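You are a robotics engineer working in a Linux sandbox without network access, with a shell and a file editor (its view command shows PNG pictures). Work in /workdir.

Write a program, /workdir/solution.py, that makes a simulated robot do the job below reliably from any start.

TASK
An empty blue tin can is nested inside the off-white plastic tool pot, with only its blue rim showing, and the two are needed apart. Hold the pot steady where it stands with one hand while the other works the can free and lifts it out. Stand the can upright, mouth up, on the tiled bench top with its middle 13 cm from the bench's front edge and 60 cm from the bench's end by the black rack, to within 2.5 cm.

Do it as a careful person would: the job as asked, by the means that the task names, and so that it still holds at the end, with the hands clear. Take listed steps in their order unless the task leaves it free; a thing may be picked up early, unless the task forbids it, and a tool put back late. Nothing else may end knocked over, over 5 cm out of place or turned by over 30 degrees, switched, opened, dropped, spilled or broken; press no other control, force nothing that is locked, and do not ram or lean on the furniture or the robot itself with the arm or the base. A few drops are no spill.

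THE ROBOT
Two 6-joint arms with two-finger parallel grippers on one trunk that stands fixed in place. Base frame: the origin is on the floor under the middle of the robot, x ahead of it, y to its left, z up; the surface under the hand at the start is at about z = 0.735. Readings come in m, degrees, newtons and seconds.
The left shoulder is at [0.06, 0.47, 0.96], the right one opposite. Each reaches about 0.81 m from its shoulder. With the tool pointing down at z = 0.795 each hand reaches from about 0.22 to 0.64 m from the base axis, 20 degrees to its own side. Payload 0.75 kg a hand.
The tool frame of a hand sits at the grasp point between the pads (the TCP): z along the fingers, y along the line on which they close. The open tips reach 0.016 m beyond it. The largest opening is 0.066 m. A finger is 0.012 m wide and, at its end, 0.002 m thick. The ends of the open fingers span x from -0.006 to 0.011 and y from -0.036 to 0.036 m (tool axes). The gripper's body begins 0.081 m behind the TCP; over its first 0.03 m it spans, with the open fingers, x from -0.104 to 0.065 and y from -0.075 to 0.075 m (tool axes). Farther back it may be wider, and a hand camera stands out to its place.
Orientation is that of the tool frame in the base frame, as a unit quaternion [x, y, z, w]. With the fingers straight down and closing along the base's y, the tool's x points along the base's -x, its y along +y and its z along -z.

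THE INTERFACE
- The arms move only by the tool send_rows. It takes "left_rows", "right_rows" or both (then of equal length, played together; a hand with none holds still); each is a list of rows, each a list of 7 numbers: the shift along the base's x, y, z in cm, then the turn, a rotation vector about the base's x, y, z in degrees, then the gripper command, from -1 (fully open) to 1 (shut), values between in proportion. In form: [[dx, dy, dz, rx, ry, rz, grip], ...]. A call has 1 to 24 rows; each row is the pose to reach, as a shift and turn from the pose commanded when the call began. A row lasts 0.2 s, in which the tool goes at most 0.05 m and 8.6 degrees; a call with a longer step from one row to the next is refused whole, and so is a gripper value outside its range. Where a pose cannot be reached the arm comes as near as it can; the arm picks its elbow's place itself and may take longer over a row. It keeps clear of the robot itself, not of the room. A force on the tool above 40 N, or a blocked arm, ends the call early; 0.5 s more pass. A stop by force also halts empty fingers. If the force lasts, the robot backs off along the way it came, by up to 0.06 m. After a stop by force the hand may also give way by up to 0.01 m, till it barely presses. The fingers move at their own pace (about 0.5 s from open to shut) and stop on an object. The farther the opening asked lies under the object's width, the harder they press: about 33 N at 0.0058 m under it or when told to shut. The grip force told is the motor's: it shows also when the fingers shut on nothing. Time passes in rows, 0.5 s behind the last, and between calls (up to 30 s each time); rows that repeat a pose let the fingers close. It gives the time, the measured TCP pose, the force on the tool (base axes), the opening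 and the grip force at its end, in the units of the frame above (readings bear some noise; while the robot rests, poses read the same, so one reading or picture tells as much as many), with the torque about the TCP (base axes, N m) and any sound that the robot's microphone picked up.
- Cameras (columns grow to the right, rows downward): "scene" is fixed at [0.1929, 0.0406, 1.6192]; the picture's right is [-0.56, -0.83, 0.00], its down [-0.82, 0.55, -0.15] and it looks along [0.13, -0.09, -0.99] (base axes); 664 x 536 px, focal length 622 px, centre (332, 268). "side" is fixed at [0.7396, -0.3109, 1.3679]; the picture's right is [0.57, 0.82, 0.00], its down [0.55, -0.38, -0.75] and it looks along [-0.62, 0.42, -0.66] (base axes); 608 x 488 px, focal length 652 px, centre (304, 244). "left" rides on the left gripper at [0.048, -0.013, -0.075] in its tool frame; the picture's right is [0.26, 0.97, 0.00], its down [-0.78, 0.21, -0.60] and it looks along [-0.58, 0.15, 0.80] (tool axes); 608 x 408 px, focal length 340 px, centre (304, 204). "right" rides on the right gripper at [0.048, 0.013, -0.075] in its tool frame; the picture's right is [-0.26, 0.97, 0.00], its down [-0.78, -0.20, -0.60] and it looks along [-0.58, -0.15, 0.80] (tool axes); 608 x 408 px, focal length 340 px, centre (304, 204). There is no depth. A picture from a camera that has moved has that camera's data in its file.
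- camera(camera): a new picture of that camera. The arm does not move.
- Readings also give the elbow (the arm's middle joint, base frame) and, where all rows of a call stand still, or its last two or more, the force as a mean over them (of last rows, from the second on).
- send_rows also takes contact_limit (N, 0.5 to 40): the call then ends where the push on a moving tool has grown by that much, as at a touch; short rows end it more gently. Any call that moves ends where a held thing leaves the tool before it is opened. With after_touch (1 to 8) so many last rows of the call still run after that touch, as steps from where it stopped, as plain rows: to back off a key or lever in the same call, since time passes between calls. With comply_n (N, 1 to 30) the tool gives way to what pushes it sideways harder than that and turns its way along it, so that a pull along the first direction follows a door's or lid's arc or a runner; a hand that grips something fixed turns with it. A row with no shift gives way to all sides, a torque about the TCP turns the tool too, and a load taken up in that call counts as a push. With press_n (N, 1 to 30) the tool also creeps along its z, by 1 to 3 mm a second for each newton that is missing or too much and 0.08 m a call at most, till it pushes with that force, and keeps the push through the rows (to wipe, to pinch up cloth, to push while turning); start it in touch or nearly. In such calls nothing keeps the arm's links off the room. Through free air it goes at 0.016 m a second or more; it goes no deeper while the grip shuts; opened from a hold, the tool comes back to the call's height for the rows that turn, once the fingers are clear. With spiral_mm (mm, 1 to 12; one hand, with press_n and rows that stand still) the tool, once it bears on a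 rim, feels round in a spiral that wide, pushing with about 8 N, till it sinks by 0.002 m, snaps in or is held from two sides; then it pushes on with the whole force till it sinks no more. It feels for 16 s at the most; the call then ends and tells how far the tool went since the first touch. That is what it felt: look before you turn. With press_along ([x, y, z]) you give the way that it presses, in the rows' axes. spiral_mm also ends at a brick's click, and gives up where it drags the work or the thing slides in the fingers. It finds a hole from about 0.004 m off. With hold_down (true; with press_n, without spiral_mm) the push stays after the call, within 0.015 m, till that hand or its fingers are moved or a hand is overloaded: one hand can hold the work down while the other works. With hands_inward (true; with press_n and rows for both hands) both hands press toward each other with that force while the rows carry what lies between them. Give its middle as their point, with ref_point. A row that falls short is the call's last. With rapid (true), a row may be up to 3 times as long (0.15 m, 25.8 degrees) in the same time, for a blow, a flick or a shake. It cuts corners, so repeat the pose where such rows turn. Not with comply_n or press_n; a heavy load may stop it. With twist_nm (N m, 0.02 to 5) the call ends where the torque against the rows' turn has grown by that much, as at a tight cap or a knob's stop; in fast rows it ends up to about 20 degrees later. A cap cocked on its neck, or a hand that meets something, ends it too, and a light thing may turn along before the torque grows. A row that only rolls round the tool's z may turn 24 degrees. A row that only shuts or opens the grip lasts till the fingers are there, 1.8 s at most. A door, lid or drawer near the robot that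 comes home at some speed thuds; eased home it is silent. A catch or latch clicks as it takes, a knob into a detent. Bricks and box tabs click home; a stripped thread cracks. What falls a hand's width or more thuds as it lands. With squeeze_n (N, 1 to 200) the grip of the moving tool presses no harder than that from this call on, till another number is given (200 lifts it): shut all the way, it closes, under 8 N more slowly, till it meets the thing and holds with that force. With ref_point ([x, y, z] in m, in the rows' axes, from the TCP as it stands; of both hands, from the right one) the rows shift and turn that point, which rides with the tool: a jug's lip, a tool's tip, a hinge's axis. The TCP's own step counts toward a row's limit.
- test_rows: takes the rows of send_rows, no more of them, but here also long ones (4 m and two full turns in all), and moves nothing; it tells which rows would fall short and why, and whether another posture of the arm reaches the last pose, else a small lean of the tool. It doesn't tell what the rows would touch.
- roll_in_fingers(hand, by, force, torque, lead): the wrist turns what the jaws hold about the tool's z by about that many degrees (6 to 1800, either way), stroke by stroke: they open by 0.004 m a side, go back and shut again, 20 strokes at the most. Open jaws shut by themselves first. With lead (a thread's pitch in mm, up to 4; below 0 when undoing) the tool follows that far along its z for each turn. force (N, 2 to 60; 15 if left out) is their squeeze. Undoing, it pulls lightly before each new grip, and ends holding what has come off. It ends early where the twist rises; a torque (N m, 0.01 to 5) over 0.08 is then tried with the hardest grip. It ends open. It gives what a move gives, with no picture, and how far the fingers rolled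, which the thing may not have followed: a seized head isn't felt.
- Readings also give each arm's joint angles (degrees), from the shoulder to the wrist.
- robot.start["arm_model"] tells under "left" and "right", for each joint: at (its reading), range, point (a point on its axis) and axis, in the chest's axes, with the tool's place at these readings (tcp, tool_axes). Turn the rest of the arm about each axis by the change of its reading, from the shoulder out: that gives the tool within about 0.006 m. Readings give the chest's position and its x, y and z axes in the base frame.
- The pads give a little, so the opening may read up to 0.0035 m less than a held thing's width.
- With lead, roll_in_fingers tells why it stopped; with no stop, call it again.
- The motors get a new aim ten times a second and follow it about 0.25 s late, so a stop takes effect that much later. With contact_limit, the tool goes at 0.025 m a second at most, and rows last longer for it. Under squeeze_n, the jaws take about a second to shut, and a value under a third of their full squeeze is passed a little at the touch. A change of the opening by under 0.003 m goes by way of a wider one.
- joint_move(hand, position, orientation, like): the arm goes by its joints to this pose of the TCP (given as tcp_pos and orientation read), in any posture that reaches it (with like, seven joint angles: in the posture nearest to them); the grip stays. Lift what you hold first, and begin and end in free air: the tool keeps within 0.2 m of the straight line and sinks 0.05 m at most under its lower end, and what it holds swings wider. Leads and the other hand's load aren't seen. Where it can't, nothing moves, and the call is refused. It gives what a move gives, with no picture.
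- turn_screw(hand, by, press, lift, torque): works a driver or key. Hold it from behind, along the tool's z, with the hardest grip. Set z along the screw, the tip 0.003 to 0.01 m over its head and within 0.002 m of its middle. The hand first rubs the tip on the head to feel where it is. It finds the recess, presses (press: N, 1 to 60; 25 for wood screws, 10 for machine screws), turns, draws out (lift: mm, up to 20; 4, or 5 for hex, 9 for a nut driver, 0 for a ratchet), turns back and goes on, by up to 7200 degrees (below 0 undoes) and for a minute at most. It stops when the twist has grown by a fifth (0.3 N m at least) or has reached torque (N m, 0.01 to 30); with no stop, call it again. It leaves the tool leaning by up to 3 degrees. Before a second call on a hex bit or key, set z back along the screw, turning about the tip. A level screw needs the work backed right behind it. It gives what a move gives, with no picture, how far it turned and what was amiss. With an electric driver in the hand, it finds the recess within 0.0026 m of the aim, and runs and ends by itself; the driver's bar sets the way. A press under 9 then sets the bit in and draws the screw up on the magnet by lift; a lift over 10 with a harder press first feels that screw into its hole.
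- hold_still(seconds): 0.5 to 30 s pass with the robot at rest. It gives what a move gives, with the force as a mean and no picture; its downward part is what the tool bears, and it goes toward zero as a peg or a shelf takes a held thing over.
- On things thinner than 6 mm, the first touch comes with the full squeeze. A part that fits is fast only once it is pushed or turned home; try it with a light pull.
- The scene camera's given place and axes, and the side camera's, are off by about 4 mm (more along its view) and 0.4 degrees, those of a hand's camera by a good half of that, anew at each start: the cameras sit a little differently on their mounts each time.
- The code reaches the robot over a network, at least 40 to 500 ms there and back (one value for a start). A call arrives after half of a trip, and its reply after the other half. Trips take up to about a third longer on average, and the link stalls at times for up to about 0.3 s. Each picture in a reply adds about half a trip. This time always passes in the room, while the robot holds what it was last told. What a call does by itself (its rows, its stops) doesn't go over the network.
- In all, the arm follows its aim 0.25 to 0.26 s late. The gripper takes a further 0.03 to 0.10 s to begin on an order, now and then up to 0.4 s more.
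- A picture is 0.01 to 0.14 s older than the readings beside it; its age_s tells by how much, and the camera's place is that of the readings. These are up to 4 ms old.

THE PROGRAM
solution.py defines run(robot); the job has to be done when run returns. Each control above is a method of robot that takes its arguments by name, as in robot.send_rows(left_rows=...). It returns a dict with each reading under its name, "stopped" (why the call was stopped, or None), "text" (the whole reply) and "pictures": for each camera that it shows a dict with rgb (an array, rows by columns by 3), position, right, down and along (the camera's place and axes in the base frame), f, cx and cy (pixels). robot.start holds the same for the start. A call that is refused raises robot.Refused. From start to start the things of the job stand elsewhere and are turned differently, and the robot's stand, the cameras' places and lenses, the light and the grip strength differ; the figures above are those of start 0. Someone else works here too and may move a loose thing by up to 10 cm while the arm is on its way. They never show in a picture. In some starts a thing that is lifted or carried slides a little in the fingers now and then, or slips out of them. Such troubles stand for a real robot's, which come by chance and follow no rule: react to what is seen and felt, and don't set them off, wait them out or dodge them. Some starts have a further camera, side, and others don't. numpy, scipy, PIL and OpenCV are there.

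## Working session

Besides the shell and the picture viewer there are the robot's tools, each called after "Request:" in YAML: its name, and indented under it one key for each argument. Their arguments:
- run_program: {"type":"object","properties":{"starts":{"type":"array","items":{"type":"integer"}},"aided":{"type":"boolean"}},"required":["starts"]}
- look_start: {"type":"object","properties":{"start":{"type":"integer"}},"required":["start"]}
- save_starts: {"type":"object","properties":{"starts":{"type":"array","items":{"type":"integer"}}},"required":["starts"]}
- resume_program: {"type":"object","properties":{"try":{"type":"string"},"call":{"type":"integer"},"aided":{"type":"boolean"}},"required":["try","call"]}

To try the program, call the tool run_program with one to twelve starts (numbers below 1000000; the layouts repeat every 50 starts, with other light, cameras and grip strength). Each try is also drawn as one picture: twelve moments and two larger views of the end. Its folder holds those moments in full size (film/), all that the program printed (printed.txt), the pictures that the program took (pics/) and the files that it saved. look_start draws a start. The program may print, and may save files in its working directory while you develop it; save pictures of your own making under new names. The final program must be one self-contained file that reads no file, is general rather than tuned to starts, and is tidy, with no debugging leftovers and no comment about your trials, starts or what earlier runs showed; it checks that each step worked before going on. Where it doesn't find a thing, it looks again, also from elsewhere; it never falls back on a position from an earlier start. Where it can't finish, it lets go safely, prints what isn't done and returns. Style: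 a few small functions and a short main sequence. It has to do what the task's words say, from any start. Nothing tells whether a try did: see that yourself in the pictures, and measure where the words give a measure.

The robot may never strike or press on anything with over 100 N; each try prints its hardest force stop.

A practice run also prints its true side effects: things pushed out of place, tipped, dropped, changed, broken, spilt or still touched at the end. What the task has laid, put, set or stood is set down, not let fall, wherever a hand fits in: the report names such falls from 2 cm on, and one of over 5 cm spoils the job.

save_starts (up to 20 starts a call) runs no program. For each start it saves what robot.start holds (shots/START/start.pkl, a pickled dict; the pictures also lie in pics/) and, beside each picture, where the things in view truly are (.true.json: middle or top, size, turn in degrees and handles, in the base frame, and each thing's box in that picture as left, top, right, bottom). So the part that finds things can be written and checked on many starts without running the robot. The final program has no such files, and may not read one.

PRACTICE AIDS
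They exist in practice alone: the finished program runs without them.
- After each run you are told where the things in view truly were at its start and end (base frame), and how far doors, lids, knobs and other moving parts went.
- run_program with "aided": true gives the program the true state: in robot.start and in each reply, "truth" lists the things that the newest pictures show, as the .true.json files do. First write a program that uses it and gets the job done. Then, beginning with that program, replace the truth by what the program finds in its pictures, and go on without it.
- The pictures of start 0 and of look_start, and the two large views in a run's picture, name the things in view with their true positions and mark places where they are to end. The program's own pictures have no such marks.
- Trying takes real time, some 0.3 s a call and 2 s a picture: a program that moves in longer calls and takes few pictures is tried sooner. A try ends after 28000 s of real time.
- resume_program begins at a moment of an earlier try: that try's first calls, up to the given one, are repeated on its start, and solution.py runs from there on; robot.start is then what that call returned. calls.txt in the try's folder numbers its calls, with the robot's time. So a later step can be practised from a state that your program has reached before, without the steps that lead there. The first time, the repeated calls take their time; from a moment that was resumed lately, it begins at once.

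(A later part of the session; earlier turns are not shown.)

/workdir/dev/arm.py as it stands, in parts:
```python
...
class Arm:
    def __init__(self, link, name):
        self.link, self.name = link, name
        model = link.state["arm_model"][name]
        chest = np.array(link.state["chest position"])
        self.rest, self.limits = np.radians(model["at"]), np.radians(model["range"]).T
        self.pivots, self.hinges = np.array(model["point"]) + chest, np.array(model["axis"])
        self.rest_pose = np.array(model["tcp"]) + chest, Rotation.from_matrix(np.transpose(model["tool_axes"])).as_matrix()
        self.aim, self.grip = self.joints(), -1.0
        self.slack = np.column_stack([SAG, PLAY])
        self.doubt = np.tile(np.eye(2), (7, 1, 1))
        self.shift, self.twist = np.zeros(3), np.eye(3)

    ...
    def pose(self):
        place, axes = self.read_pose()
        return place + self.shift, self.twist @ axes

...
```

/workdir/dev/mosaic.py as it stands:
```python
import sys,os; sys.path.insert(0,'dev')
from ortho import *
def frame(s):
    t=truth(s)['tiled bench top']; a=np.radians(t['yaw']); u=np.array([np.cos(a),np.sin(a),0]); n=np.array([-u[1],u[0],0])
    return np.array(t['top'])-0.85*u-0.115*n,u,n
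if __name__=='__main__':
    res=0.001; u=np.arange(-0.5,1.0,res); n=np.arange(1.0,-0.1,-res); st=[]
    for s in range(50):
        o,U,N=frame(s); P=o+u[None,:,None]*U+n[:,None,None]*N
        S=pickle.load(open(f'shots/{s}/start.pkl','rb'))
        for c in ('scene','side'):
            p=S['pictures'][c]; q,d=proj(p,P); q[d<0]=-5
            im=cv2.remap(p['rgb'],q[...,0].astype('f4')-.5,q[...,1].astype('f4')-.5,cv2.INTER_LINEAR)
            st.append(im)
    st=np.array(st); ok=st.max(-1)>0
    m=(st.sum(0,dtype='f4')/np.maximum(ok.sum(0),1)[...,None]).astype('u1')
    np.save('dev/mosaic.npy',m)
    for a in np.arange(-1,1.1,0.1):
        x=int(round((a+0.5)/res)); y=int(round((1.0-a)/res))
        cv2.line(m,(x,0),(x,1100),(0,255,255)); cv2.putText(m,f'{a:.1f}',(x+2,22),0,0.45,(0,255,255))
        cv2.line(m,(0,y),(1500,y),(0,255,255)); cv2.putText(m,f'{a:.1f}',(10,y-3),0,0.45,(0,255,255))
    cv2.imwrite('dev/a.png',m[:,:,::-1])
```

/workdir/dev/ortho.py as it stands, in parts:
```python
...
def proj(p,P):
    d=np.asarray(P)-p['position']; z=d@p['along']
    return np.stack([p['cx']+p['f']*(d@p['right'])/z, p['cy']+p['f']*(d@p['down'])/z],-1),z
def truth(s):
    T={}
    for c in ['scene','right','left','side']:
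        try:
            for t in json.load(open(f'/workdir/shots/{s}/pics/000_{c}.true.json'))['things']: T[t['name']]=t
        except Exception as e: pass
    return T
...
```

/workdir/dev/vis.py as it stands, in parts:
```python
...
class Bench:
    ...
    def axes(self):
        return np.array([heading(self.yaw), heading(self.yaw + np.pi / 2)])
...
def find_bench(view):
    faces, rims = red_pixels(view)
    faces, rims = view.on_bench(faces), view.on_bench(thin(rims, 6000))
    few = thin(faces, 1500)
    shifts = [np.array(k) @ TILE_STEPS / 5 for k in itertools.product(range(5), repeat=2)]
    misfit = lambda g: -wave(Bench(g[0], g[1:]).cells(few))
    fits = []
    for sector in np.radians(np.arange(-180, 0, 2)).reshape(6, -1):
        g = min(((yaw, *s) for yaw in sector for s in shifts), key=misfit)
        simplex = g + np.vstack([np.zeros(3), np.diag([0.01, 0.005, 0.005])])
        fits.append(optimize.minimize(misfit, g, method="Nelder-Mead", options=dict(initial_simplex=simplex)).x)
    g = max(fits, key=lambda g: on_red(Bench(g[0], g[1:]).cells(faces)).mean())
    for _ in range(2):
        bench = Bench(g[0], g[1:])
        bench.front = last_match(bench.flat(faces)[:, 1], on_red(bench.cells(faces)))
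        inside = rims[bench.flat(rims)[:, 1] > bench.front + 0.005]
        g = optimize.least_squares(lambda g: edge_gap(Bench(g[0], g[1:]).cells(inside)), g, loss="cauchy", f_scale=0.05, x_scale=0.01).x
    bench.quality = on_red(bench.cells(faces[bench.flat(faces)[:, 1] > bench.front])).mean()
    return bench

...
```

View /workdir/dev/a.png

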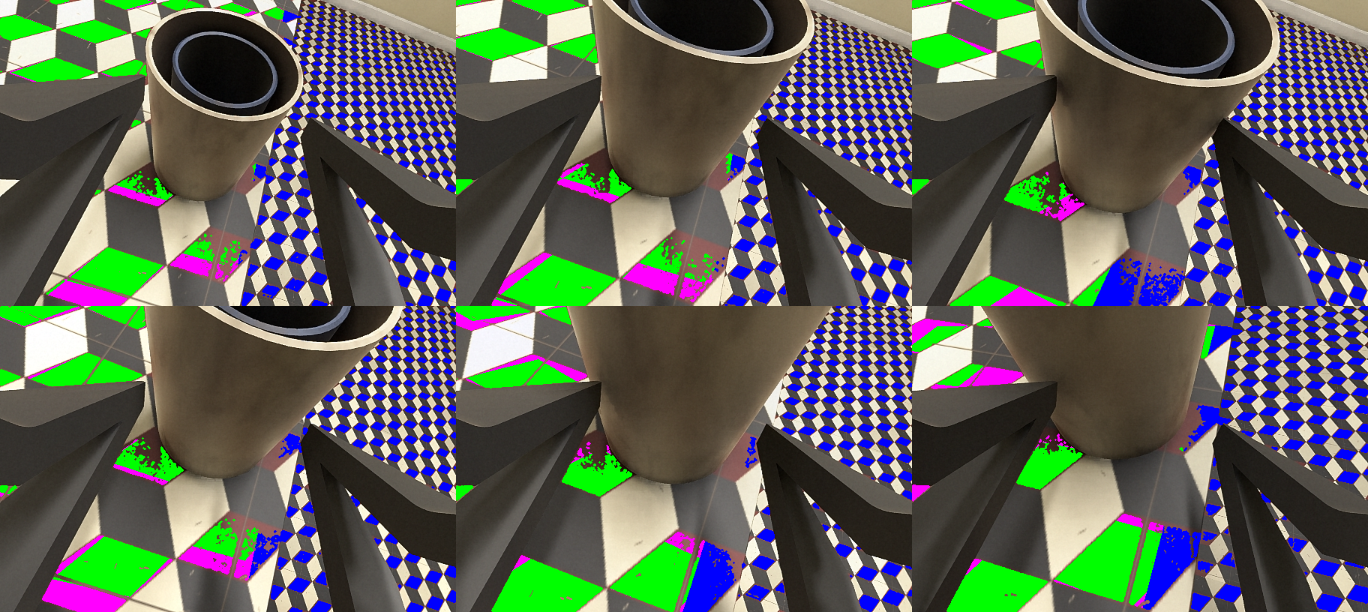

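```bash
cd /workdir && cat > dev/p1.py <<'EOF'
import itertools

import cv2
import numpy as np
from scipy import ndimage, optimize
from scipy.spatial.transform import Rotation

UP = np.array([0.0, 0.0, 1.0])
BENCH_Z = 0.735
FROM_FRONT, FROM_END = 0.13, 0.60
TILE_STEPS = np.array([[0.08, 0.0], [0.04, 0.072]])
TILE_CELLS = np.array([[1 / 0.04, 0.0], [1 / 0.08, 1 / 0.048]])
POT_MOUTH, POT_TOP = 0.0435, BENCH_Z + 0.125
CAN_MOUTH, CAN_TOP = 0.031, BENCH_Z + 0.112


class Setback(Exception):
    """A step did not work."""


def require(condition, trouble):
    if not condition:
        raise Setback(trouble)


def heading(angle):
    return np.array([np.cos(angle), np.sin(angle), 0.0])


def bearing(vector):
    return np.arctan2(vector[1], vector[0])


def apart(a, b):
    return np.linalg.norm((a - b)[:2])


def turn(vector):
    return Rotation.from_rotvec(vector).as_matrix()


def rotvec(matrix):
    return Rotation.from_matrix(matrix).as_rotvec()


def grid(middle, reach, step):
    sides = [np.arange(-round(r / step), round(r / step) + 1) * step for r in reach]
    return middle + np.stack(np.meshgrid(*sides), -1).reshape(-1, len(reach))


def climb(score, start, steps):
    simplex = start + np.vstack([np.zeros(len(start)), np.diag(steps)])
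    found = optimize.minimize(lambda x: -score(x), start, method="Nelder-Mead", options={"initial_simplex": simplex})
    return found.x, -found.fun


def thin(items, count):
    return items[np.random.default_rng(0).permutation(len(items))[:count]]


# Seeing


class View:
    """A picture with its camera's pose."""

    def __init__(self, picture):
        self.rgb = cv2.GaussianBlur(np.asarray(picture["rgb"], np.float32), (0, 0), 0.8)
        self.shade = np.log(self.rgb.mean(-1) + 20)
        self.place = np.array(picture["position"], float)
        self.axes = Rotation.from_matrix(np.column_stack([picture[k] for k in ("right", "down", "along")])).as_matrix()
        self.focal, self.centre = picture["f"], np.array([picture["cx"], picture["cy"]]) - 0.5

    def shade_at(self, points):
        local = (points - self.place) @ self.axes
        pixels = self.centre + self.focal * local[..., :2] / np.maximum(local[..., 2:], 1e-3)
        return ndimage.map_coordinates(self.shade, np.moveaxis(pixels[..., ::-1], -1, 0), order=1, cval=np.nan)

    def on_bench(self, pixels, change=np.zeros(6)):
        """Where the pixels meet the bench plane, with the camera turned and shifted by change."""
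        rays = np.c_[(pixels - self.centre) / self.focal, np.ones(len(pixels))] @ (turn(change[:3]) @ self.axes).T
        place = self.place + change[3:]
        return place + rays * (BENCH_Z - place[2]) / np.minimum(rays[:, 2:], -1e-3)

    def red_pixels(self):
        """The pixels of red tiles, and those on their sharp outlines."""
        r, g, b = np.moveaxis(self.rgb, -1, 0)
        redness = (r - 2 * g + b) / (r + g + b + 30)
        red = ndimage.binary_opening((redness > 0.11) & (r > 1.25 * b))
        outline = red & ~ndimage.binary_erosion(red, border_value=1) & (ndimage.minimum_filter(redness, 5) < 0.05)
        return [np.argwhere(mask)[:, ::-1].astype(float) for mask in (red, outline)]


class Bench:
    """The bench's tile pattern: its direction, its offset and where it stops at the front."""

    def __init__(self, yaw, *offset):
        self.yaw, self.offset, self.front = yaw, np.array(offset), -np.inf
        self.axes = np.array([heading(yaw), heading(yaw + np.pi / 2)])

    def flat(self, points):
        """Distances along and into the bench."""
        return (points - [0.45, 0, 0]) @ self.axes.T

    def point(self, along, into, height):
        return np.array([along, into]) @ self.axes + [0.45, 0, height]

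    def cells(self, points):
        return (self.flat(points) - self.offset) @ TILE_CELLS.T

    def on_red(self, points):
        return np.floor(self.cells(points)).sum(-1) % 3 == 0

    def likeness(self, points):
        """A smooth score that peaks when the points lie on red tiles."""
        s, t = (self.cells(points).T - 0.5) * (2 * np.pi / 3)
        return np.mean(np.cos(s + t) + np.cos(2 * s - t) + np.cos(2 * t - s))

    def outline_gap(self, points):
        cells = self.cells(points)[:, None]
        corners = np.floor(cells) + grid(0, (1, 1), 1)
        return np.where(corners.sum(-1) % 3 == 0, np.abs(cells - corners - 0.5).max(-1) - 0.5, 9).min(1)


def pattern_stop(distances, matches):
    """The least distance down to which the red pixels go on matching the pattern."""
    order = np.argsort(-distances)
    return distances[order][np.argmax(np.cumsum(matches[order] - 0.65))]


def fit_bench(view):
    """The bench as a fixed camera shows it, or None."""
    faces, outlines = view.red_pixels()
    if len(faces) < 2000:
        return None
    faces, outlines = view.on_bench(faces), view.on_bench(thin(outlines, 6000))
    few = thin(faces, 1500)
    offsets = grid(0, (0.4, 0.4), 0.2) @ TILE_STEPS

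    def likeness(guess):
        return Bench(*guess).likeness(few)

    sectors = np.radians(np.arange(-180, 0, 2)).reshape(6, -1)
    guesses = [max(([yaw, *offset] for yaw in yaws for offset in offsets), key=likeness) for yaws in sectors]
    fit = max((climb(likeness, g, [0.01, 0.005, 0.005])[0] for g in guesses), key=lambda g: Bench(*g).on_red(faces).mean())
    for _ in range(3):
        bench = Bench(*fit)
        bench.front = pattern_stop(bench.flat(faces)[:, 1], bench.on_red(faces))
        inside = outlines[bench.flat(outlines)[:, 1] > bench.front + 0.005]
        fit = optimize.least_squares(lambda g: Bench(*g).outline_gap(inside), fit, loss="cauchy", f_scale=0.05, x_scale=0.01).x
    matches = bench.on_red(faces[bench.flat(faces)[:, 1] > bench.front])
    return bench if len(matches) > 2000 and matches.mean() > 0.8 else None


def register(view, bench, spread):
    """Corrects a hand camera's pose by the tile pattern; tells whether the pattern matched."""
    faces, outlines = view.red_pixels()
    scale = np.repeat([0.06, 0.012], 3)

    def usable(pixels, change):
        points = view.on_bench(pixels, change)
        return pixels[(bench.flat(points)[:, 1] > bench.front + 0.01) & (np.linalg.norm(points - view.place, axis=1) < 1)]

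    def misfit(scaled):
        return 0.01 * scaled @ scaled - bench.likeness(view.on_bench(few, scaled * scale))

    def gaps(change):
        return np.r_[bench.outline_gap(view.on_bench(edges, change)), 0.02 * change / scale]

    few = thin(usable(faces, np.zeros(6)), 800)
    if len(few) < 800:
        return False
    guess = min(grid(0, (spread, spread, spread, 0, 0, 0), 0.035) / scale, key=misfit)
    change = optimize.minimize(misfit, guess).x * scale
    change[3:] = min(change[3:] + grid(0, (2, 2), 1) @ TILE_STEPS @ bench.axes, key=np.linalg.norm)
    for softness in (0.1, 0.03):
        edges = thin(usable(outlines, change), 2500)
        change = optimize.least_squares(gaps, change, loss="cauchy", f_scale=softness, x_scale=scale, max_nfev=25).x
    matches = bench.on_red(view.on_bench(usable(faces, change), change))
    view.quality = matches.mean(), len(matches), change  #DBG
    if len(matches) < 800 or matches.mean() < 0.9:
        return False
    view.place, view.axes = view.place + change[3:], turn(change[:3]) @ view.axes
    return True


def mouth_score(view, middles, radius, band, count):
    """How clearly a light rim round a dark mouth shows at these places, up to 1."""
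    spokes = np.array([heading(a) for a in np.arange(count) * 2 * np.pi / count])
    rim, inside = (view.shade_at(middles[..., None, :] + r * spokes) for r in (radius + band, radius - band))
    return np.nan_to_num(np.tanh(2 * (rim - inside))).mean(-1)


def find_mouth(view, radius, near, reach, rise=0.0):
    """The middle of a level round mouth within reach of near and rise of its height, or None."""
    tried = grid(near, (reach, reach, rise), 0.003)
    middle = tried[np.argmax(mouth_score(view, tried, radius, 0.0018, 24))]
    middle, score = climb(lambda m: mouth_score(view, m, radius, 0.0013, 180), middle, [0.001, 0.001, rise / 10])
    view.score = score  #DBG
    return middle if score > 0.55 else None
EOF
cat > dev/t10.py <<'EOF'
import sys,time; sys.path.insert(0,'dev')
exec(open('dev/p1.py').read())
from mosaic import frame, pickle, truth
np.set_printoptions(precision=1,suppress=True,linewidth=200)
for s in range(int(sys.argv[1]),int(sys.argv[2])):
    S=pickle.load(open(f'shots/{s}/start.pkl','rb')); o,U,N=frame(s); T=truth(s)
    sc=View(S['pictures']['scene']); b=fit_bench(sc)
    g=o+0.2*U+0.115*N
    w=b.flat(o+0.12*U+0.145*N)-b.offset; w=min(w+grid(0,(12,12),1)@TILE_STEPS,key=np.linalg.norm)
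    can=np.array(T['blue tool can']['centre']); can[2]=CAN_TOP
    t=time.time(); c=find_mouth(sc,CAN_MOUTH,np.array([0.45,-0.05,CAN_TOP]),0.35); t=time.time()-t
    out=f'{s} yaw {np.degrees(b.yaw):.1f} frameerr {w*1000} front {1000*(b.flat(g)[1]-w[1]-b.front):.0f} can {(b.flat(c)-b.flat(can)+w)*1000 if c is not None else None} {sc.score:.2f} goalvis {np.isfinite(sc.shade_at(g+UP*0.11+grid(0,(0.04,0.04,0),0.04))).all()}'
    for c in ('left','right'):
        v=View(S['pictures'][c]); v.quality=None; ok=register(v,b,0.14)
        if v.quality: ch=v.quality[2]; out+=f' | {c} {np.degrees(ch[:3])} {ch[3:]*1000} q {v.quality[0]:.2f} {v.quality[1]}'
    print(out,flush=True)
EOF
(python3 dev/t10.py 0 25 > /tmp/a & python3 dev/t10.py 25 50 > /tmp/b; wait); cat /tmp/a /tmp/b
```

```text
0 yaw -44.6 frameerr [ 6.2 -2.6] front 131 can [1.6 0.6] 0.82 goalvis True | left [-2.1  3.9 -1.7] [ 2.5 13.9  8.4] q 0.93 25067 | right [-2.6  0.1  0.4] [ 4.8  1.6 -1.8] q 0.95 26196
1 yaw -44.5 frameerr [ 4.6 -1.6] front 130 can [0.8 1.7] 0.88 goalvis True | left [2.6 0.4 0.6] [ 0.9  1.1 -1.1] q 0.93 20909 | right [-3.  -1.3  6.2] [ 1.2 -2.7 -6.6] q 0.94 25933
2 yaw -44.8 frameerr [-1.6 10.9] front 130 can [-0.3  3.2] 0.70 goalvis True | left [ 0.3 -1.7  5.6] [ -7.6 -22.5  -1.2] q 0.94 22293 | right [1.2 0.8 5. ] [ -2.7 -18.5   0.9] q 0.94 22684
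3 yaw -45.5 frameerr [ 2.1 -1.1] front 133 can [ 1.4 -4.4] 0.82 goalvis True | left [-0.8 -2.6  2.1] [-9.4 -7.9 -2.1] q 0.94 31324 | right [-0.6 -2.1  2.4] [-8.2  1.1 -3. ] q 0.94 22089
4 yaw -45.2 frameerr [1.7 4.2] front 130 can [1.4 0.2] 0.75 goalvis True | left [-2.7  3.3  3.6] [-3.3 -1.7 11.3] q 0.93 31500 | right [ 2.8  1.6 -2.5] [-2.  -6.   0.8] q 0.93 23009
5 yaw -44.6 frameerr [5.7 5. ] front 127 can [2.2 2.9] 0.71 goalvis True | left [-1.6  1.7  1.4] [-4.8  0.6  9.2] q 0.92 14204 | right [ 2.4  1.1 -1.2] [-6.7 -0.4  0.6] q 0.95 32505
6 yaw -45.1 frameerr [  4.9 -11.7] front 133 can [ 2.7 -4.1] 0.63 goalvis True | left [ 1.3 -1.7  0.3] [-1.9  2.  10.5] q 0.93 25042 | right [-3.9 -1.6  1.2] [ 7.2 10.7 -6.8] q 0.94 24557
7 yaw -45.0 frameerr [-3.2 -0.7] front 132 can [ 1.3 -2.3] 0.79 goalvis True | left [-1.   2.6 -0.6] [ 9.  1. -0.] q 0.93 24949 | right [-2.2 -0.1  2.7] [ 1.5 -4.3  0.5] q 0.95 19799
8 yaw -44.8 frameerr [9.1 4.6] front 132 can [2.8 0. ] 0.87 goalvis True | left [-2.3  1.7  2.7] [-7.2 11.1  1.1] q 0.91 23047 | right [ 1.1  1.3 -0.3] [-7.3 -2.8  0.7] q 0.95 29185
9 yaw -45.5 frameerr [ 2.8 -8. ] front 150 can [ 2.9 -1.9] 0.80 goalvis True | left [-4.1  2.6 -0.1] [ 5.6 11.3  8.8] q 0.97 31043 | right [0.5 0.6 1.5] [ 2.5 -0.8 -4.6] q 0.95 25075
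10 yaw -45.2 frameerr [ 1.  -1.5] front 129 can [1.3 1.2] 0.89 goalvis True | left [ 5.  -2.7  1.7] [ 4.1 -4.9 -7.9] q 0.95 21202 | right [ 5.2 -0.2 -0.1] [-1.6 -3.3 -0.7] q 0.95 25125
11 yaw -44.9 frameerr [-5.   1.4] front 139 can [ 1.4 -1.1] 0.88 goalvis True | left [ 1.8 -3.  -0.3] [  0.4 -13.6  -5.8] q 0.95 23838 | right [2.7 0.9 0.5] [ 6.3 -7.1  1.6] q 0.94 26562
12 yaw -45.1 frameerr [ 5.8 -3.3] front 130 can [ 1.1 -2.3] 0.88 goalvis True | left [ 1.4  1.8 -2.6] [ 2.5 12.9  3.1] q 0.89 14556 | right [-1.  -2.1  1.9] [-3.4  6.9 -6.4] q 0.95 25650
13 yaw -45.6 frameerr [ 0.3 -6.9] front 132 can [ 0.3 -4.9] 0.83 goalvis True | left [-1.  -1.  -0.2] [ 2.4 -2.4 -0.1] q 0.90 19529 | right [-0.6  1.3 -2.4] [5.6 3.8 0.6] q 0.94 22256
14 yaw -44.9 frameerr [ 0.7 -5.7] front 134 can [1.3 1.1] 0.85 goalvis True | left [ 4.6 -2.6 -1.1] [7.3 0.9 0.1] q 0.90 11350 | right [-3.2 -4.  -0.8] [ 3.7  7.7 -7.1] q 0.94 24437
15 yaw -45.2 frameerr [-5.1  2.4] front 129 can [-0.6 -0.7] 0.88 goalvis True | left [-0.1  1.8  1.4] [ 5.6 -7.  -0.7] q 0.91 19492 | right [ 3.   0.5 -0.1] [ 1.5 -9.3  2.3] q 0.95 22289
16 yaw -45.0 frameerr [ 3.2 -0.6] front 132 can [ 2.  -2.4] 0.76 goalvis True | left [-0.1 -0.7 -1. ] [-7.5  0.9  2.3] q 0.94 20349 | right [-0.4 -0.6  6.7] [-4.4  0.1 -1.1] q 0.94 24574
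17 yaw -44.9 frameerr [ 7.2 -7.1] front 134 can [ 1.8 -0.6] 0.84 goalvis True | left [ 1.5  2.7 -3.8] [ 2.9 18.7  3.3] q 0.94 20998 | right [ 0.7  1.8 -3.1] [ 1.9 10.4  1.4] q 0.95 29169
18 yaw -45.4 frameerr [ 2.2 -1.5] front 131 can [ 1.4 -1.8] 0.79 goalvis True | left [ 0.7 -1.  -0.5] [-4.2  0.8  0.4] q 0.93 18030 | right [ 1.6 -1.3 -4.8] [-0.7 10.  -2.7] q 0.95 30709
19 yaw -45.2 frameerr [1.  0.3] front 131 can [ 1.4 -2.6] 0.84 goalvis True | left [-1.5  3.   0.5] [3.5 4.2 3.6] q 0.95 23496 | right [2.  0.3 3.7] [-4.8 -6.7  0.5] q 0.95 25553
20 yaw -45.2 frameerr [-4.5 -6.1] front 131 can [ 1.3 -0.3] 0.91 goalvis True | left [ 2.1  4.3 -0.9] [16.2 -1.2  6.9] q 0.92 19538 | right [-0.2  0.3 -1.7] [2.5 1.4 4.1] q 0.95 21954
21 yaw -45.2 frameerr [-3.4  0.3] front 130 can [-0.  -1.4] 0.72 goalvis True | left [ 1.1 -2.1  2.4] [-1.  -9.1 -1.1] q 0.93 21202 | right [1.1 1.8 1.4] [ 4.9 -9.6  0.8] q 0.95 23380
22 yaw -45.2 frameerr [-5.5  0.4] front 131 can [ 2.2 -0.1] 0.94 goalvis True | left [ 0.2 -0.9  2.8] [  0.8 -12.1   0.7] q 0.92 12789 | right [-1.9 -1.1  6.6] [ 4.4 -9.2 -3.3] q 0.94 30357
23 yaw -44.7 frameerr [ 6.1 -2.7] front 130 can [1.8 1.7] 0.86 goalvis True | left [2.9 3.1 2.6] [9.4 0.3 1.8] q 0.94 16747 | right [-2.   0.9  3.3] [ 4.8 -3.8  0.7] q 0.95 26188
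24 yaw -44.6 frameerr [-4.3  2.5] front 128 can [0.6 2.3] 0.88 goalvis True | left [2.3 3.4 2.2] [ 8.2 -1.8  9.2] q 0.94 23674 | right [ 0.3  1.6 -1.9] [ 6.7 -8.5  2.6] q 0.95 26673
25 yaw -44.6 frameerr [ 2.8 -6.7] front 130 can [1.9 0.1] 0.92 goalvis True | left [3.  0.7 1. ] [ 3.  -0.9  2.6] q 0.94 13052 | right [-4.  -1.6  2.7] [ 7.8  4.7 -1.8] q 0.95 25209
26 yaw -44.3 frameerr [1.8 5.9] front 125 can [-0.7  7. ] 0.74 goalvis True | left [0.6 2.8 2. ] [ 2.4 -7.3  8.5] q 0.93 16282 | right [-0.4 -0.4  2.3] [-2.3 -1.8 -2.3] q 0.95 27969
27 yaw -44.7 frameerr [-8.2  0.3] front 129 can [0.4 2.3] 0.82 goalvis True | left [ 4.8 -5.9 -2.2] [  3.4 -19.2  -9. ] q 0.95 24583 | right [ 1.5 -1.7 -2.6] [ 7.4 -4.  -4.5] q 0.93 23484
28 yaw -45.2 frameerr [3.8 4.2] front 130 can [1.3 0. ] 0.67 goalvis True | left [-1.3 -1.2  2.3] [ -9.3 -10.4  -3.8] q 0.93 28088 | right [-4.3 -3.8 -0. ] [-3.8  1.6 -6.8] q 0.92 19193
29 yaw -44.8 frameerr [ 2.5 -2.7] front 132 can [ 3.2 -0.5] 0.85 goalvis True | left [ 1.4 -0.8 -2.5] [-0.8  1.2  2.5] q 0.92 24523 | right [-2.3 -0.9 -1.4] [ 4.2  1.4 -4. ] q 0.95 24205
30 yaw -44.7 frameerr [-0.8 -1.3] front 132 can [4.  1.4] 0.91 goalvis True | left [-5.1  1.3  1.5] [ -2.3 -27.8  -3.6] q 0.88 9903 | right [-3.1 -1.3 -2.2] [12.3  0.3 -6.9] q 0.93 26673
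31 yaw -45.5 frameerr [ 4.8 -5. ] front 131 can [ 2.5 -1.7] 0.90 goalvis True | left [ 2.5 -1.8 -1.2] [-4.8 -2.8 -0.9] q 0.93 23065 | right [ 1.   4.1 -0.9] [ 4.1 -3.  -1. ] q 0.95 21482
32 yaw -45.3 frameerr [0.4 4.5] front 129 can [0.1 1. ] 0.68 goalvis True | left [ 0.8 -0.1 -2.6] [-4.4 -2.3  2.5] q 0.93 25896 | right [ 2.4  1.6 -2.8] [-7.7 -2.5  6.6] q 0.96 21261
33 yaw -45.1 frameerr [-0.8 -8.8] front 134 can [ 1.4 -0.2] 0.92 goalvis True | left [-4.9  3.   4.3] [ 4.3 13.   1.4] q 0.91 9484 | right [ 0.9  2.8 -0.1] [11.4 -3.7  0.9] q 0.95 25763
34 yaw -44.9 frameerr [-5.2  2.3] front 134 can [ 1. -2.] 0.78 goalvis True | left [-0.   2.1  4. ] [ 6.5 -6.3  4.6] q 0.92 26587 | right [ 5.5  2.3 -1.8] [  1.5 -11.5   5. ] q 0.95 29333
35 yaw -44.8 frameerr [7.9 4.4] front 129 can [1.2 3.1] 0.87 goalvis True | left [-2.2 -0.4  0.7] [-12.8  -2.7   9.1] q 0.91 18875 | right [-1.2 -0.2 -1.3] [-1.6  0.8 -4.8] q 0.96 26315
36 yaw -44.4 frameerr [-3.   5.7] front 128 can [-1.7  4.9] 0.84 goalvis True | left [ 1.6 -1.2 -2.1] [ -3.7 -10.1   1.4] q 0.95 23157 | right [3.1 1.3 5.2] [  2.3 -14.9   2.7] q 0.94 29877
37 yaw -45.0 frameerr [4.9 0.6] front 130 can [2.1 0.2] 0.81 goalvis True | left [-3.1  0.8  0.5] [-6.6 -3.6  6.7] q 0.91 15141 | right [-0.6  0.6  0.7] [ 3.2 -0.3 -0.3] q 0.95 36816
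38 yaw -45.6 frameerr [-1.   0.3] front 132 can [2.3 0.3] 0.91 goalvis True | left [-0.4 -1.7  2.1] [-0.4 -5.5 -2. ] q 0.94 19757 | right [1.5 2.1 1.7] [ 1.2 -8.4  3.2] q 0.97 23470
39 yaw -45.2 frameerr [ 1.2 -4.7] front 132 can [ 2.6 -0.4] 0.93 goalvis True | left [-0.9 -1.   4.8] [ 0.2  2.6 -9.4] q 0.79 5494 | right [0.4 2.2 1.9] [ 4.  -6.5  2.7] q 0.97 28111
40 yaw -45.3 frameerr [1.7 2.8] front 130 can [ 0.8 -1.1] 0.84 goalvis True | left [ 1.6 -0.1  3.2] [-0.8 -8.8 -1.2] q 0.91 12713 | right [-2.7  0.2  3.2] [-1.9 -4.2 -2.5] q 0.95 23010
41 yaw -45.5 frameerr [ 12.1 -10.8] front 127 can [ 2.6 -3. ] 0.90 goalvis True | left [ 2.9 -2.8  2.6] [-2.   5.9 -2.4] q 0.93 25065 | right [ 1.9 -0.8 -0.6] [-1.4 12.1 -1.7] q 0.95 23897
42 yaw -45.4 frameerr [-14.5   3.3] front 132 can [ 0.  -3.2] 0.76 goalvis True | left [-2.1  0.5  9.7] [ 12.1 -24.6  -2. ] q 0.94 24621 | right [ 1.5  2.9 -3.5] [  7.5 -14.8   3.1] q 0.95 21847
43 yaw -44.9 frameerr [10.5 -0.8] front 131 can [ 3.  -0.4] 0.86 goalvis True | left [ 5.9 -4.8 -2. ] [-6.4 -0.5 -4.1] q 0.94 13867 | right [3.3 1.6 1.8] [-6.5  1.2  6.3] q 0.95 28267
44 yaw -45.2 frameerr [0.5 7.2] front 128 can [-0.4  2.1] 0.80 goalvis True | left [ 0.1  1.  -1.4] [-2.7 -4.1  2.5] q 0.95 32444 | right [-4.  -1.6 -1.5] [ 0.1 -4.9 -7.8] q 0.94 14222
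45 yaw -44.8 frameerr [ 2.3 -0.5] front 130 can [2.7 3.4] 0.84 goalvis True | left [ 0.4 -3.6  0.4] [-5.6 -7.3 -4.5] q 0.93 23062 | right [-0.6  1.4  0.5] [ 4.6  0.1 -4.5] q 0.95 21109
46 yaw -90.0 frameerr [10.  -2.1] front 131 can [2.4 0.6] 0.83 goalvis True | left [ 0.8 -2.1 -3.3] [ 1.2 12.4 -1.1] q 0.99 32090 | right [ 2.   2.8 -2.8] [0.4 5.3 6.4] q 0.96 35269
47 yaw -45.2 frameerr [2.  4.3] front 130 can [0.6 1. ] 0.92 goalvis True | left [-0.2 -1.9  1.1] [-1.5 -2.9 -3.2] q 0.92 19884 | right [-1.3 -1.9  4.2] [-6.  -3.8 -2.6] q 0.96 27220
48 yaw -90.0 frameerr [4.5 7.6] front 131 can [1.7 0.3] 0.89 goalvis True | left [-2.2  2.8  2.1] [-7.2  7.   7.5] q 0.99 29542 | right [ 3.2  3.8 -4.9] [-5.1 -1.8  2.9] q 0.95 34506
49 yaw -44.6 frameerr [ 4.6 -0.4] front 132 can [1.  1.7] 0.84 goalvis True | left [ 2.4 -1.5  5.1] [ 0.3 -4.3 -0.9] q 0.90 16873 | right [-3.7  0.2  3.4] [ 9.5 -4.9 -6.5] q 0.94 21085
```

```bash
cd /workdir && cat > dev/t11.py <<'EOF'
import sys,time; sys.path.insert(0,'dev')
exec(open('dev/p1.py').read())
from mosaic import frame, pickle, truth
def overlay(v,B,rgb):
    im=rgb.copy(); fa,ed=v.red_pixels(); P=v.on_bench(fa); ok=B.on_red(P); ins=B.flat(P)[:,1]>B.front
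    fa=fa.astype(int); im[fa[ok&ins,1],fa[ok&ins,0]]=(0,255,0); im[fa[~ok&ins,1],fa[~ok&ins,0]]=(255,0,255); im[fa[~ins,1],fa[~ins,0]]=(0,0,255)
    return im
if __name__=='__main__':
  ims=[]
  for a in sys.argv[1:]:
    s,c=a.split(':'); S=pickle.load(open(f'shots/{s}/start.pkl','rb'))
    b=fit_bench(View(S['pictures']['scene'])); v=View(S['pictures'][c])
    if c!='scene': register(v,b,0.14)
    ims.append(cv2.resize(overlay(v,b,S['pictures'][c]['rgb']),(608,440)))
  cv2.imwrite('dev/a.png',np.vstack([np.hstack(ims[i:i+2]) for i in range(0,len(ims),2)])[:,:,::-1])
EOF
python3 dev/t11.py 9:scene 11:scene 0:right 47:left
```

```text
(no output)
```

View /workdir/dev/a.png

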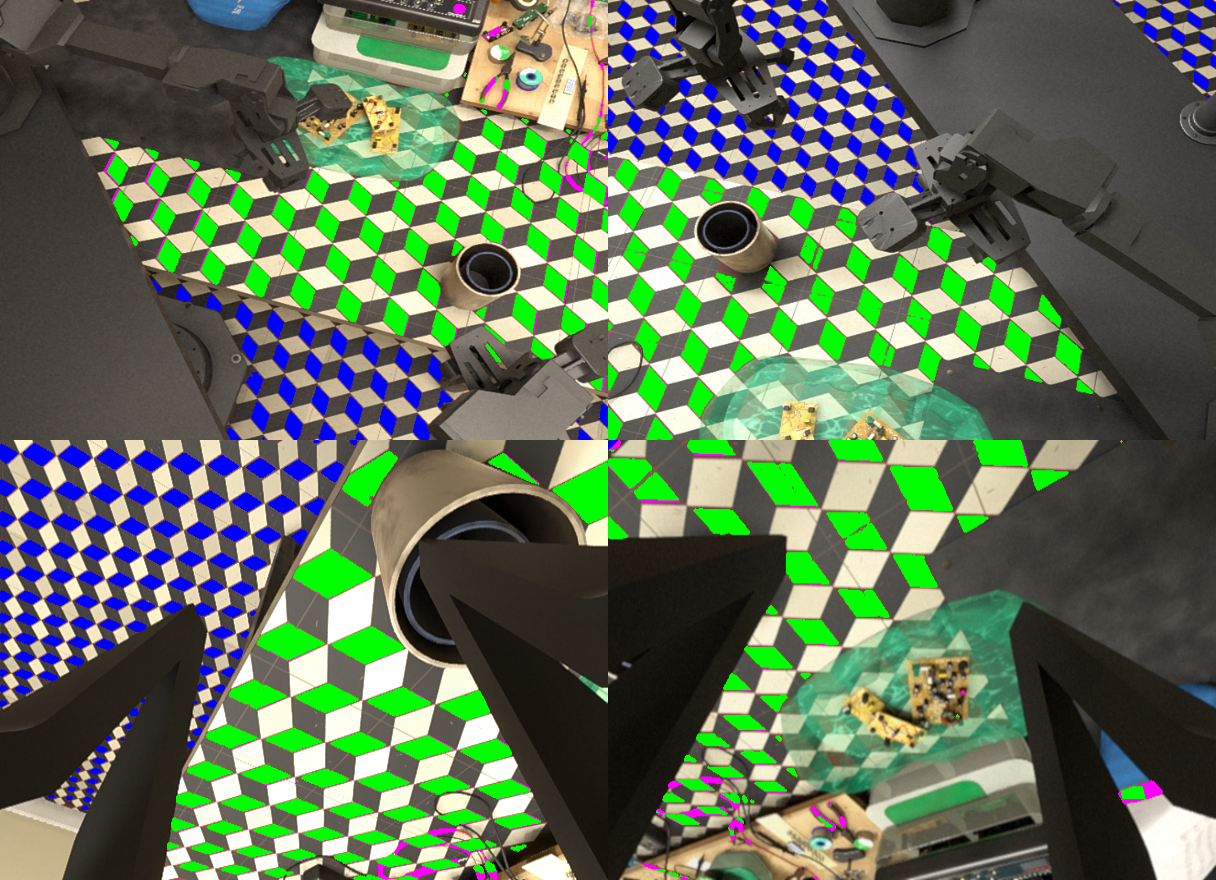

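```bash
cd /workdir && cat > dev/t12.py <<'EOF'
import sys,time; sys.path.insert(0,'dev')
exec(open('dev/p1.py').read())
from mosaic import frame, pickle, truth, proj
np.set_printoptions(precision=1,suppress=True,linewidth=200)
m=np.load('dev/mosaic.npy').astype('f4'); r,g,b=np.moveaxis(m,-1,0); red=(r-2*g+b)/(r+g+b+30)
u=np.arange(-0.5,1.0,0.001); n=np.arange(1.0,-0.1,-0.001)
for n0,n1 in((0,0.21),(0.3,0.85)):
  for u0 in np.arange(-0.4,0.9,0.08):
    iu=(u>=u0)&(u<u0+0.08); i_n=(n>n0)&(n<n1); R=red[i_n][:,iu]; k=np.argwhere(R>0.1)
    if len(k)<300: continue
    P=np.c_[u[iu][k[:,1]]+0.45,n[i_n][k[:,0]],0*k[:,0]]
    x,sc=climb(lambda o:Bench(0,*o).likeness(P),np.array([0.12,0.145]),[0.003,0.003]); print(n0,round(u0,2),(x-[0.12,0.145])*1000,round(sc,2),len(k))
ims=[]
for s in (9,11,6,0,26):
    S=pickle.load(open(f'shots/{s}/start.pkl','rb')); o,U,N=frame(s); p=S['pictures']['scene']
    uu=np.arange(0.0,0.75,0.0005); nn=np.arange(0.04,-0.07,-0.0005)
    q,d=proj(p,o+uu[None,:,None]*U+nn[:,None,None]*N)
    ims.append(cv2.remap(p['rgb'],q[...,0].astype('f4')-.5,q[...,1].astype('f4')-.5,cv2.INTER_CUBIC))
    print(s,'cam n',(np.array(p['position'])-o)@N)
cv2.imwrite('dev/a.png',np.vstack(ims)[:,:,::-1])
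EOF
python3 dev/t12.py
```

```text
0 -0.16 [0.3 7.6] 2.18 541
0 -0.08 [-0.1 -0.9] 1.53 1626
0 0.0 [-0.8  1.4] 1.67 4040
0 0.08 [-1.4  1.5] 1.59 4643
0 0.16 [-1.6  1.5] 1.61 4544
0 0.24 [-1.7  1.3] 1.72 4053
0 0.32 [-2.1  1.9] 1.99 2628
0 0.4 [-0.7  0.8] 1.87 2822
0 0.48 [-2.7  3.4] 2.04 2509
0 0.56 [-1.2  0.1] 1.92 2206
0 0.64 [-1.3  0.8] 1.85 3408
0 0.72 [-0.4  0.1] 1.89 3322
0 0.8 [ 0.5 -0.6] 1.82 3536
0 0.88 [ 8.7 -5.9] 1.89 1138
0.3 -0.4 [-1.2  0.3] 1.75 7671
0.3 -0.32 [-3.5  1.9] 1.62 3075
0.3 -0.24 [-1.4 -0.1] 1.38 1652
0.3 -0.16 [ 21.1 -16.3] 2.25 410
0.3 0.08 [24.5 14.6] 1.17 828
0.3 0.24 [35.2 16.6] 2.22 306
0.3 0.4 [4.6 6. ] 2.43 347
0.3 0.48 [-0.5  0.5] 1.72 3398
0.3 0.56 [-1.8  0.6] 1.64 3766
0.3 0.64 [-0.2  1. ] 1.24 5099
0.3 0.72 [-0.3  2.5] 1.35 4717
0.3 0.8 [2.6 2.6] 1.14 5200
0.3 0.88 [25.  -7.2] 0.58 1999
9 cam n -0.20015749237484415
11 cam n 0.2979992349710785
6 cam n 0.17637686860699242
0 cam n -0.01970384181603719
26 cam n 0.0150151011402222
```

View /workdir/dev/a.png

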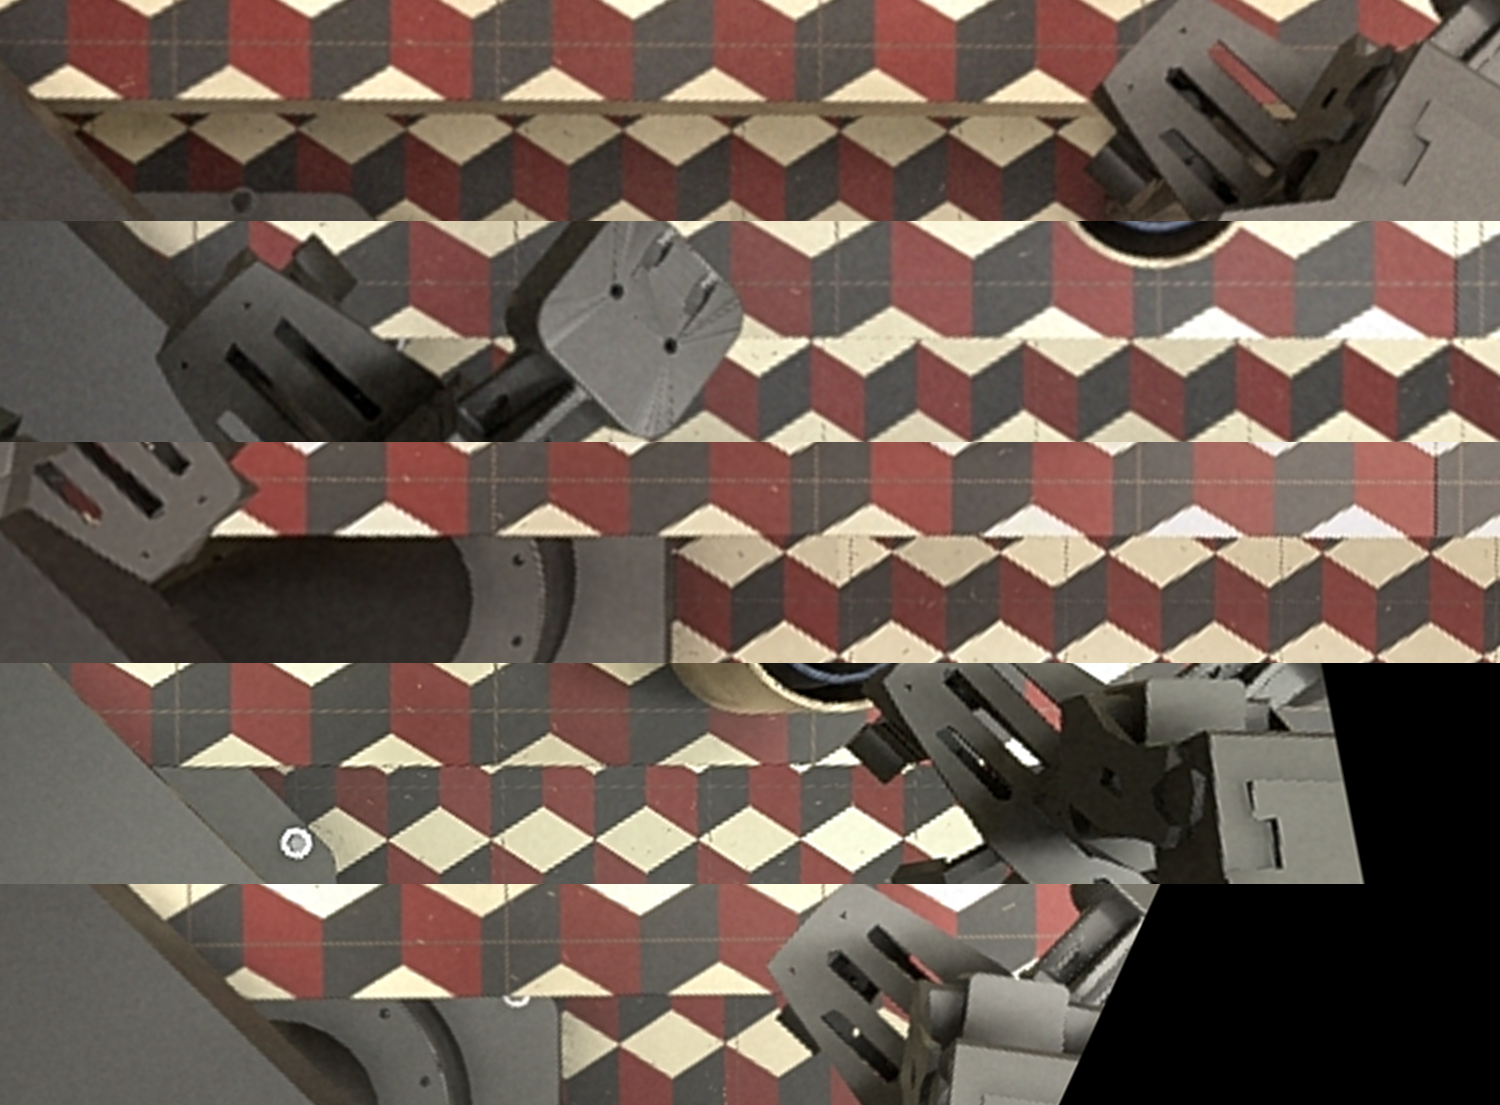

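```bash
cd /workdir && cat > dev/t13.py <<'EOF'
import sys,time; sys.path.insert(0,'dev')
exec(open('dev/p1.py').read())
from mosaic import frame, pickle, truth
np.set_printoptions(precision=1,suppress=True,linewidth=200)
def stop(d,m,th):
    o=np.argsort(-d); return d[o][np.argmax(np.cumsum(m[o]-th))]
for s in range(int(sys.argv[1]),int(sys.argv[2])):
    S=pickle.load(open(f'shots/{s}/start.pkl','rb')); o,U,N=frame(s); T=truth(s)
    sc=View(S['pictures']['scene']); b=fit_bench(sc); ok=register(sc,b,0)
    g=o+0.2*U+0.115*N
    w=b.flat(o+0.1187*U+0.1462*N)-b.offset; w=min(w+grid(0,(12,12),1)@TILE_STEPS,key=np.linalg.norm)
    can=np.array(T['blue tool can']['centre']); can[2]=CAN_TOP
    c=find_mouth(sc,CAN_MOUTH,np.array([0.45,-0.05,CAN_TOP]),0.35)
    P=sc.on_bench(sc.red_pixels()[0]); d=b.flat(P)[:,1]
    fr=np.array([b.flat(g)[1]-w[1]-stop(d,b.on_red(P),th) for th in(0.65,0.75,0.85)])
    print(f'{s} {ok} q {sc.quality[0]:.2f} yaw {np.degrees(b.yaw):.1f} front {1000*fr} can {(b.flat(c)-b.flat(can)+w)*1000 if c is not None else None} {sc.score:.2f}',np.degrees(sc.quality[2][:3]),sc.quality[2][3:]*1000)
EOF
(python3 dev/t13.py 0 25 > /tmp/a & python3 dev/t13.py 25 50 > /tmp/b; wait); cat /tmp/a /tmp/b
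```

```text
0 True q 0.98 yaw -44.6 front [131.  130.5 129.3] can [ 1.7 -4.1] 0.79 [ 1.5 -0.7  0.3] [-12.5 -26.5  -0.4]
1 True q 0.99 yaw -44.5 front [128.3 128.2 128.2] can [-0.3  4. ] 0.89 [-0.  -0.   0.1] [0.8 1.1 0.7]
2 True q 0.99 yaw -44.8 front [128.1 128.1 128.1] can [-1.3  4. ] 0.77 [ 0.2 -1.   0.1] [-16.1  -3.6   6. ]
3 True q 0.99 yaw -45.5 front [132.4 132.4 130.5] can [-0.5 -6.5] 0.82 [ 0.5 -0.6 -0.2] [-12.1  -8.2  -1.2]
4 True q 0.99 yaw -45.2 front [131.2 131.2 131.2] can [-0.9 -3.9] 0.77 [ 0.3 -0.6 -0.1] [-13.6  -6.2   1.4]
5 True q 0.99 yaw -44.6 front [130.5 129.8 129.8] can [0.4 0.5] 0.80 [ 0.2 -0.3 -0. ] [-10.5  -4.7   3.8]
6 True q 0.99 yaw -45.1 front [127.9 127.9 127.9] can None 0.32 [-0.1  0.3  0.1] [ 7.   6.1 -8.2]
7 True q 0.99 yaw -45.0 front [131.4 130.  128.2] can [ 3.3 -5.8] 0.73 [2.1 0.3 0.1] [  5.2 -38.2  -4. ]
8 True q 0.98 yaw -44.8 front [130.2 130.1 129.1] can [-2.2 -0.5] 0.83 [-0.2 -0.7 -0.1] [ -8.7   2.9 -11.9]
9 True q 0.96 yaw -45.5 front [-1317.4 -1317.4 -1317.4] can None 0.53 [ 15.7 -11.7   1. ] [-177.2 -249.3 -134.7]
10 True q 0.99 yaw -45.2 front [127.4 126.7 126.7] can [3.2 2.6] 0.89 [ 0.2  0.4 -0. ] [ 8.  -4.8  3.5]
11 True q 0.99 yaw -44.9 front [130.4 129.5 126. ] can [1.9 0.6] 0.90 [-0.7  0.4  0.1] [ 6.8 10.7 -1.3]
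12 True q 0.98 yaw -45.1 front [131.8 131.8 131.8] can [ 2.3 -1.6] 0.91 [-0.3  0.7 -0.1] [ 8.3  3.5 11.1]
13 True q 0.99 yaw -45.6 front [131.6 131.6 131.1] can [-0.3 -5. ] 0.83 [0.4 0.1 0. ] [ 0.2 -6.8  2. ]
14 True q 0.99 yaw -44.9 front [130. 130. 130.] can [-1.2 -4.1] 0.90 [ 1.2 -2.8  0. ] [-46.7 -20.8 -10. ]
15 True q 0.99 yaw -45.2 front [127.7 127.7 127.7] can [-0.5  0. ] 0.91 [ 1.2 -0.8  0.2] [-12.  -20.   -3.6]
16 True q 0.98 yaw -45.0 front [131.  130.8 124.4] can [ 2.2 -1.9] 0.79 [-0.8  0.2 -0.2] [ 3.3 11.4  1.9]
17 True q 0.99 yaw -44.9 front [129.6 129.  129. ] can [-1.4  3.1] 0.86 [ 0.3 -1.   0.1] [-13.6  -1.3  -2.7]
18 True q 0.99 yaw -45.4 front [131.1 131.1 129.2] can [0.  3.9] 0.80 [-1.1  1.1  0.2] [17.7 17.8 -3.8]
19 True q 1.00 yaw -45.2 front [128.9 128.9 128.9] can [-0.6  2.3] 0.84 [-0.5  0.2  0.1] [ 4.7  8.9 -2.7]
20 True q 0.99 yaw -45.2 front [133.6 133.6 133.6] can [-1.1  1.7] 0.86 [ 0.9 -0.5  0.1] [ -2.5 -10.9 -11.2]
21 True q 0.99 yaw -45.2 front [128.8 128.4 128.1] can [-0.6  1. ] 0.73 [ 0.1  0.1 -0.2] [ 3.  -0.5  1.4]
22 True q 0.99 yaw -45.2 front [130.5 130.5 130.5] can [ 0.7 -2.7] 0.91 [ 0.8 -0.  -0.1] [  0.8 -12.2  -5.5]
23 True q 0.99 yaw -44.7 front [128.  128.  127.4] can [1.7 7.3] 0.88 [-0.8  1.2 -0. ] [19.5 14.3  4.2]
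24 True q 0.99 yaw -44.6 front [139.2 139.2 139.2] can [0.7 1.6] 0.90 [0.2 0.2 0. ] [-0.5 -5.6  5.4]
25 True q 0.99 yaw -44.6 front [129.1 129.1 129.1] can [-0.3 -0.2] 0.91 [ 0.2 -0.4 -0.1] [-5.7 -2.2 -3.3]
26 True q 0.98 yaw -44.3 front [123.9 123.9 123.9] can [-1.5  9.3] 0.82 [ 0.1 -0.5  0.2] [-7.2 -1.4  7. ]
27 True q 0.99 yaw -44.7 front [130.4 130.2 129.9] can [0.8 1.2] 0.83 [0.3 0.3 0.2] [ 3.8 -8.1  2. ]
28 True q 0.98 yaw -45.2 front [127.5 127.  127. ] can [-1.1  1.9] 0.68 [ 0.3 -0.4 -0.3] [-5.3 -2.5  2.3]
29 True q 0.99 yaw -44.8 front [127.9 127.5 127.5] can [0.7 1.4] 0.84 [ 0.4 -0.6  0.2] [-7.9 -4.5 -5. ]
30 True q 0.99 yaw -44.7 front [127.2 127.  127. ] can [0.5 3.7] 0.85 [ 0.9 -0.5  0.2] [ -3.5 -11.8 -14.1]
31 True q 0.99 yaw -45.5 front [131.4 131.4 131.4] can [-0.5 -3.4] 0.89 [-0.3 -0.2 -0.4] [-4.7  5.1 -4.7]
32 True q 0.98 yaw -45.3 front [127.9 127.9 127.6] can [-2.2  7. ] 0.75 [-1.9  0.6  0. ] [10.2 32.6 10. ]
33 True q 0.99 yaw -45.1 front [131.8 131.  131. ] can [-1. -2.] 0.89 [ 0.3 -0.2 -0.1] [-3.1 -4.8 -9.8]Traceback (most recent call last):
  File "/workdir/dev/t13.py", line 16, in <module>
    print(f'{s} {ok} q {sc.quality[0]:.2f} yaw {np.degrees(b.yaw):.1f} front {1000*fr} can {(b.flat(c)-b.flat(can)+w)*1000 if c is not None else None} {sc.score:.2f}',np.degrees(sc.quality[2][:3]),sc.quality[2][3:]*1000)
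                        ^^^^^^^^^^
AttributeError: 'View' object has no attribute 'quality'
```

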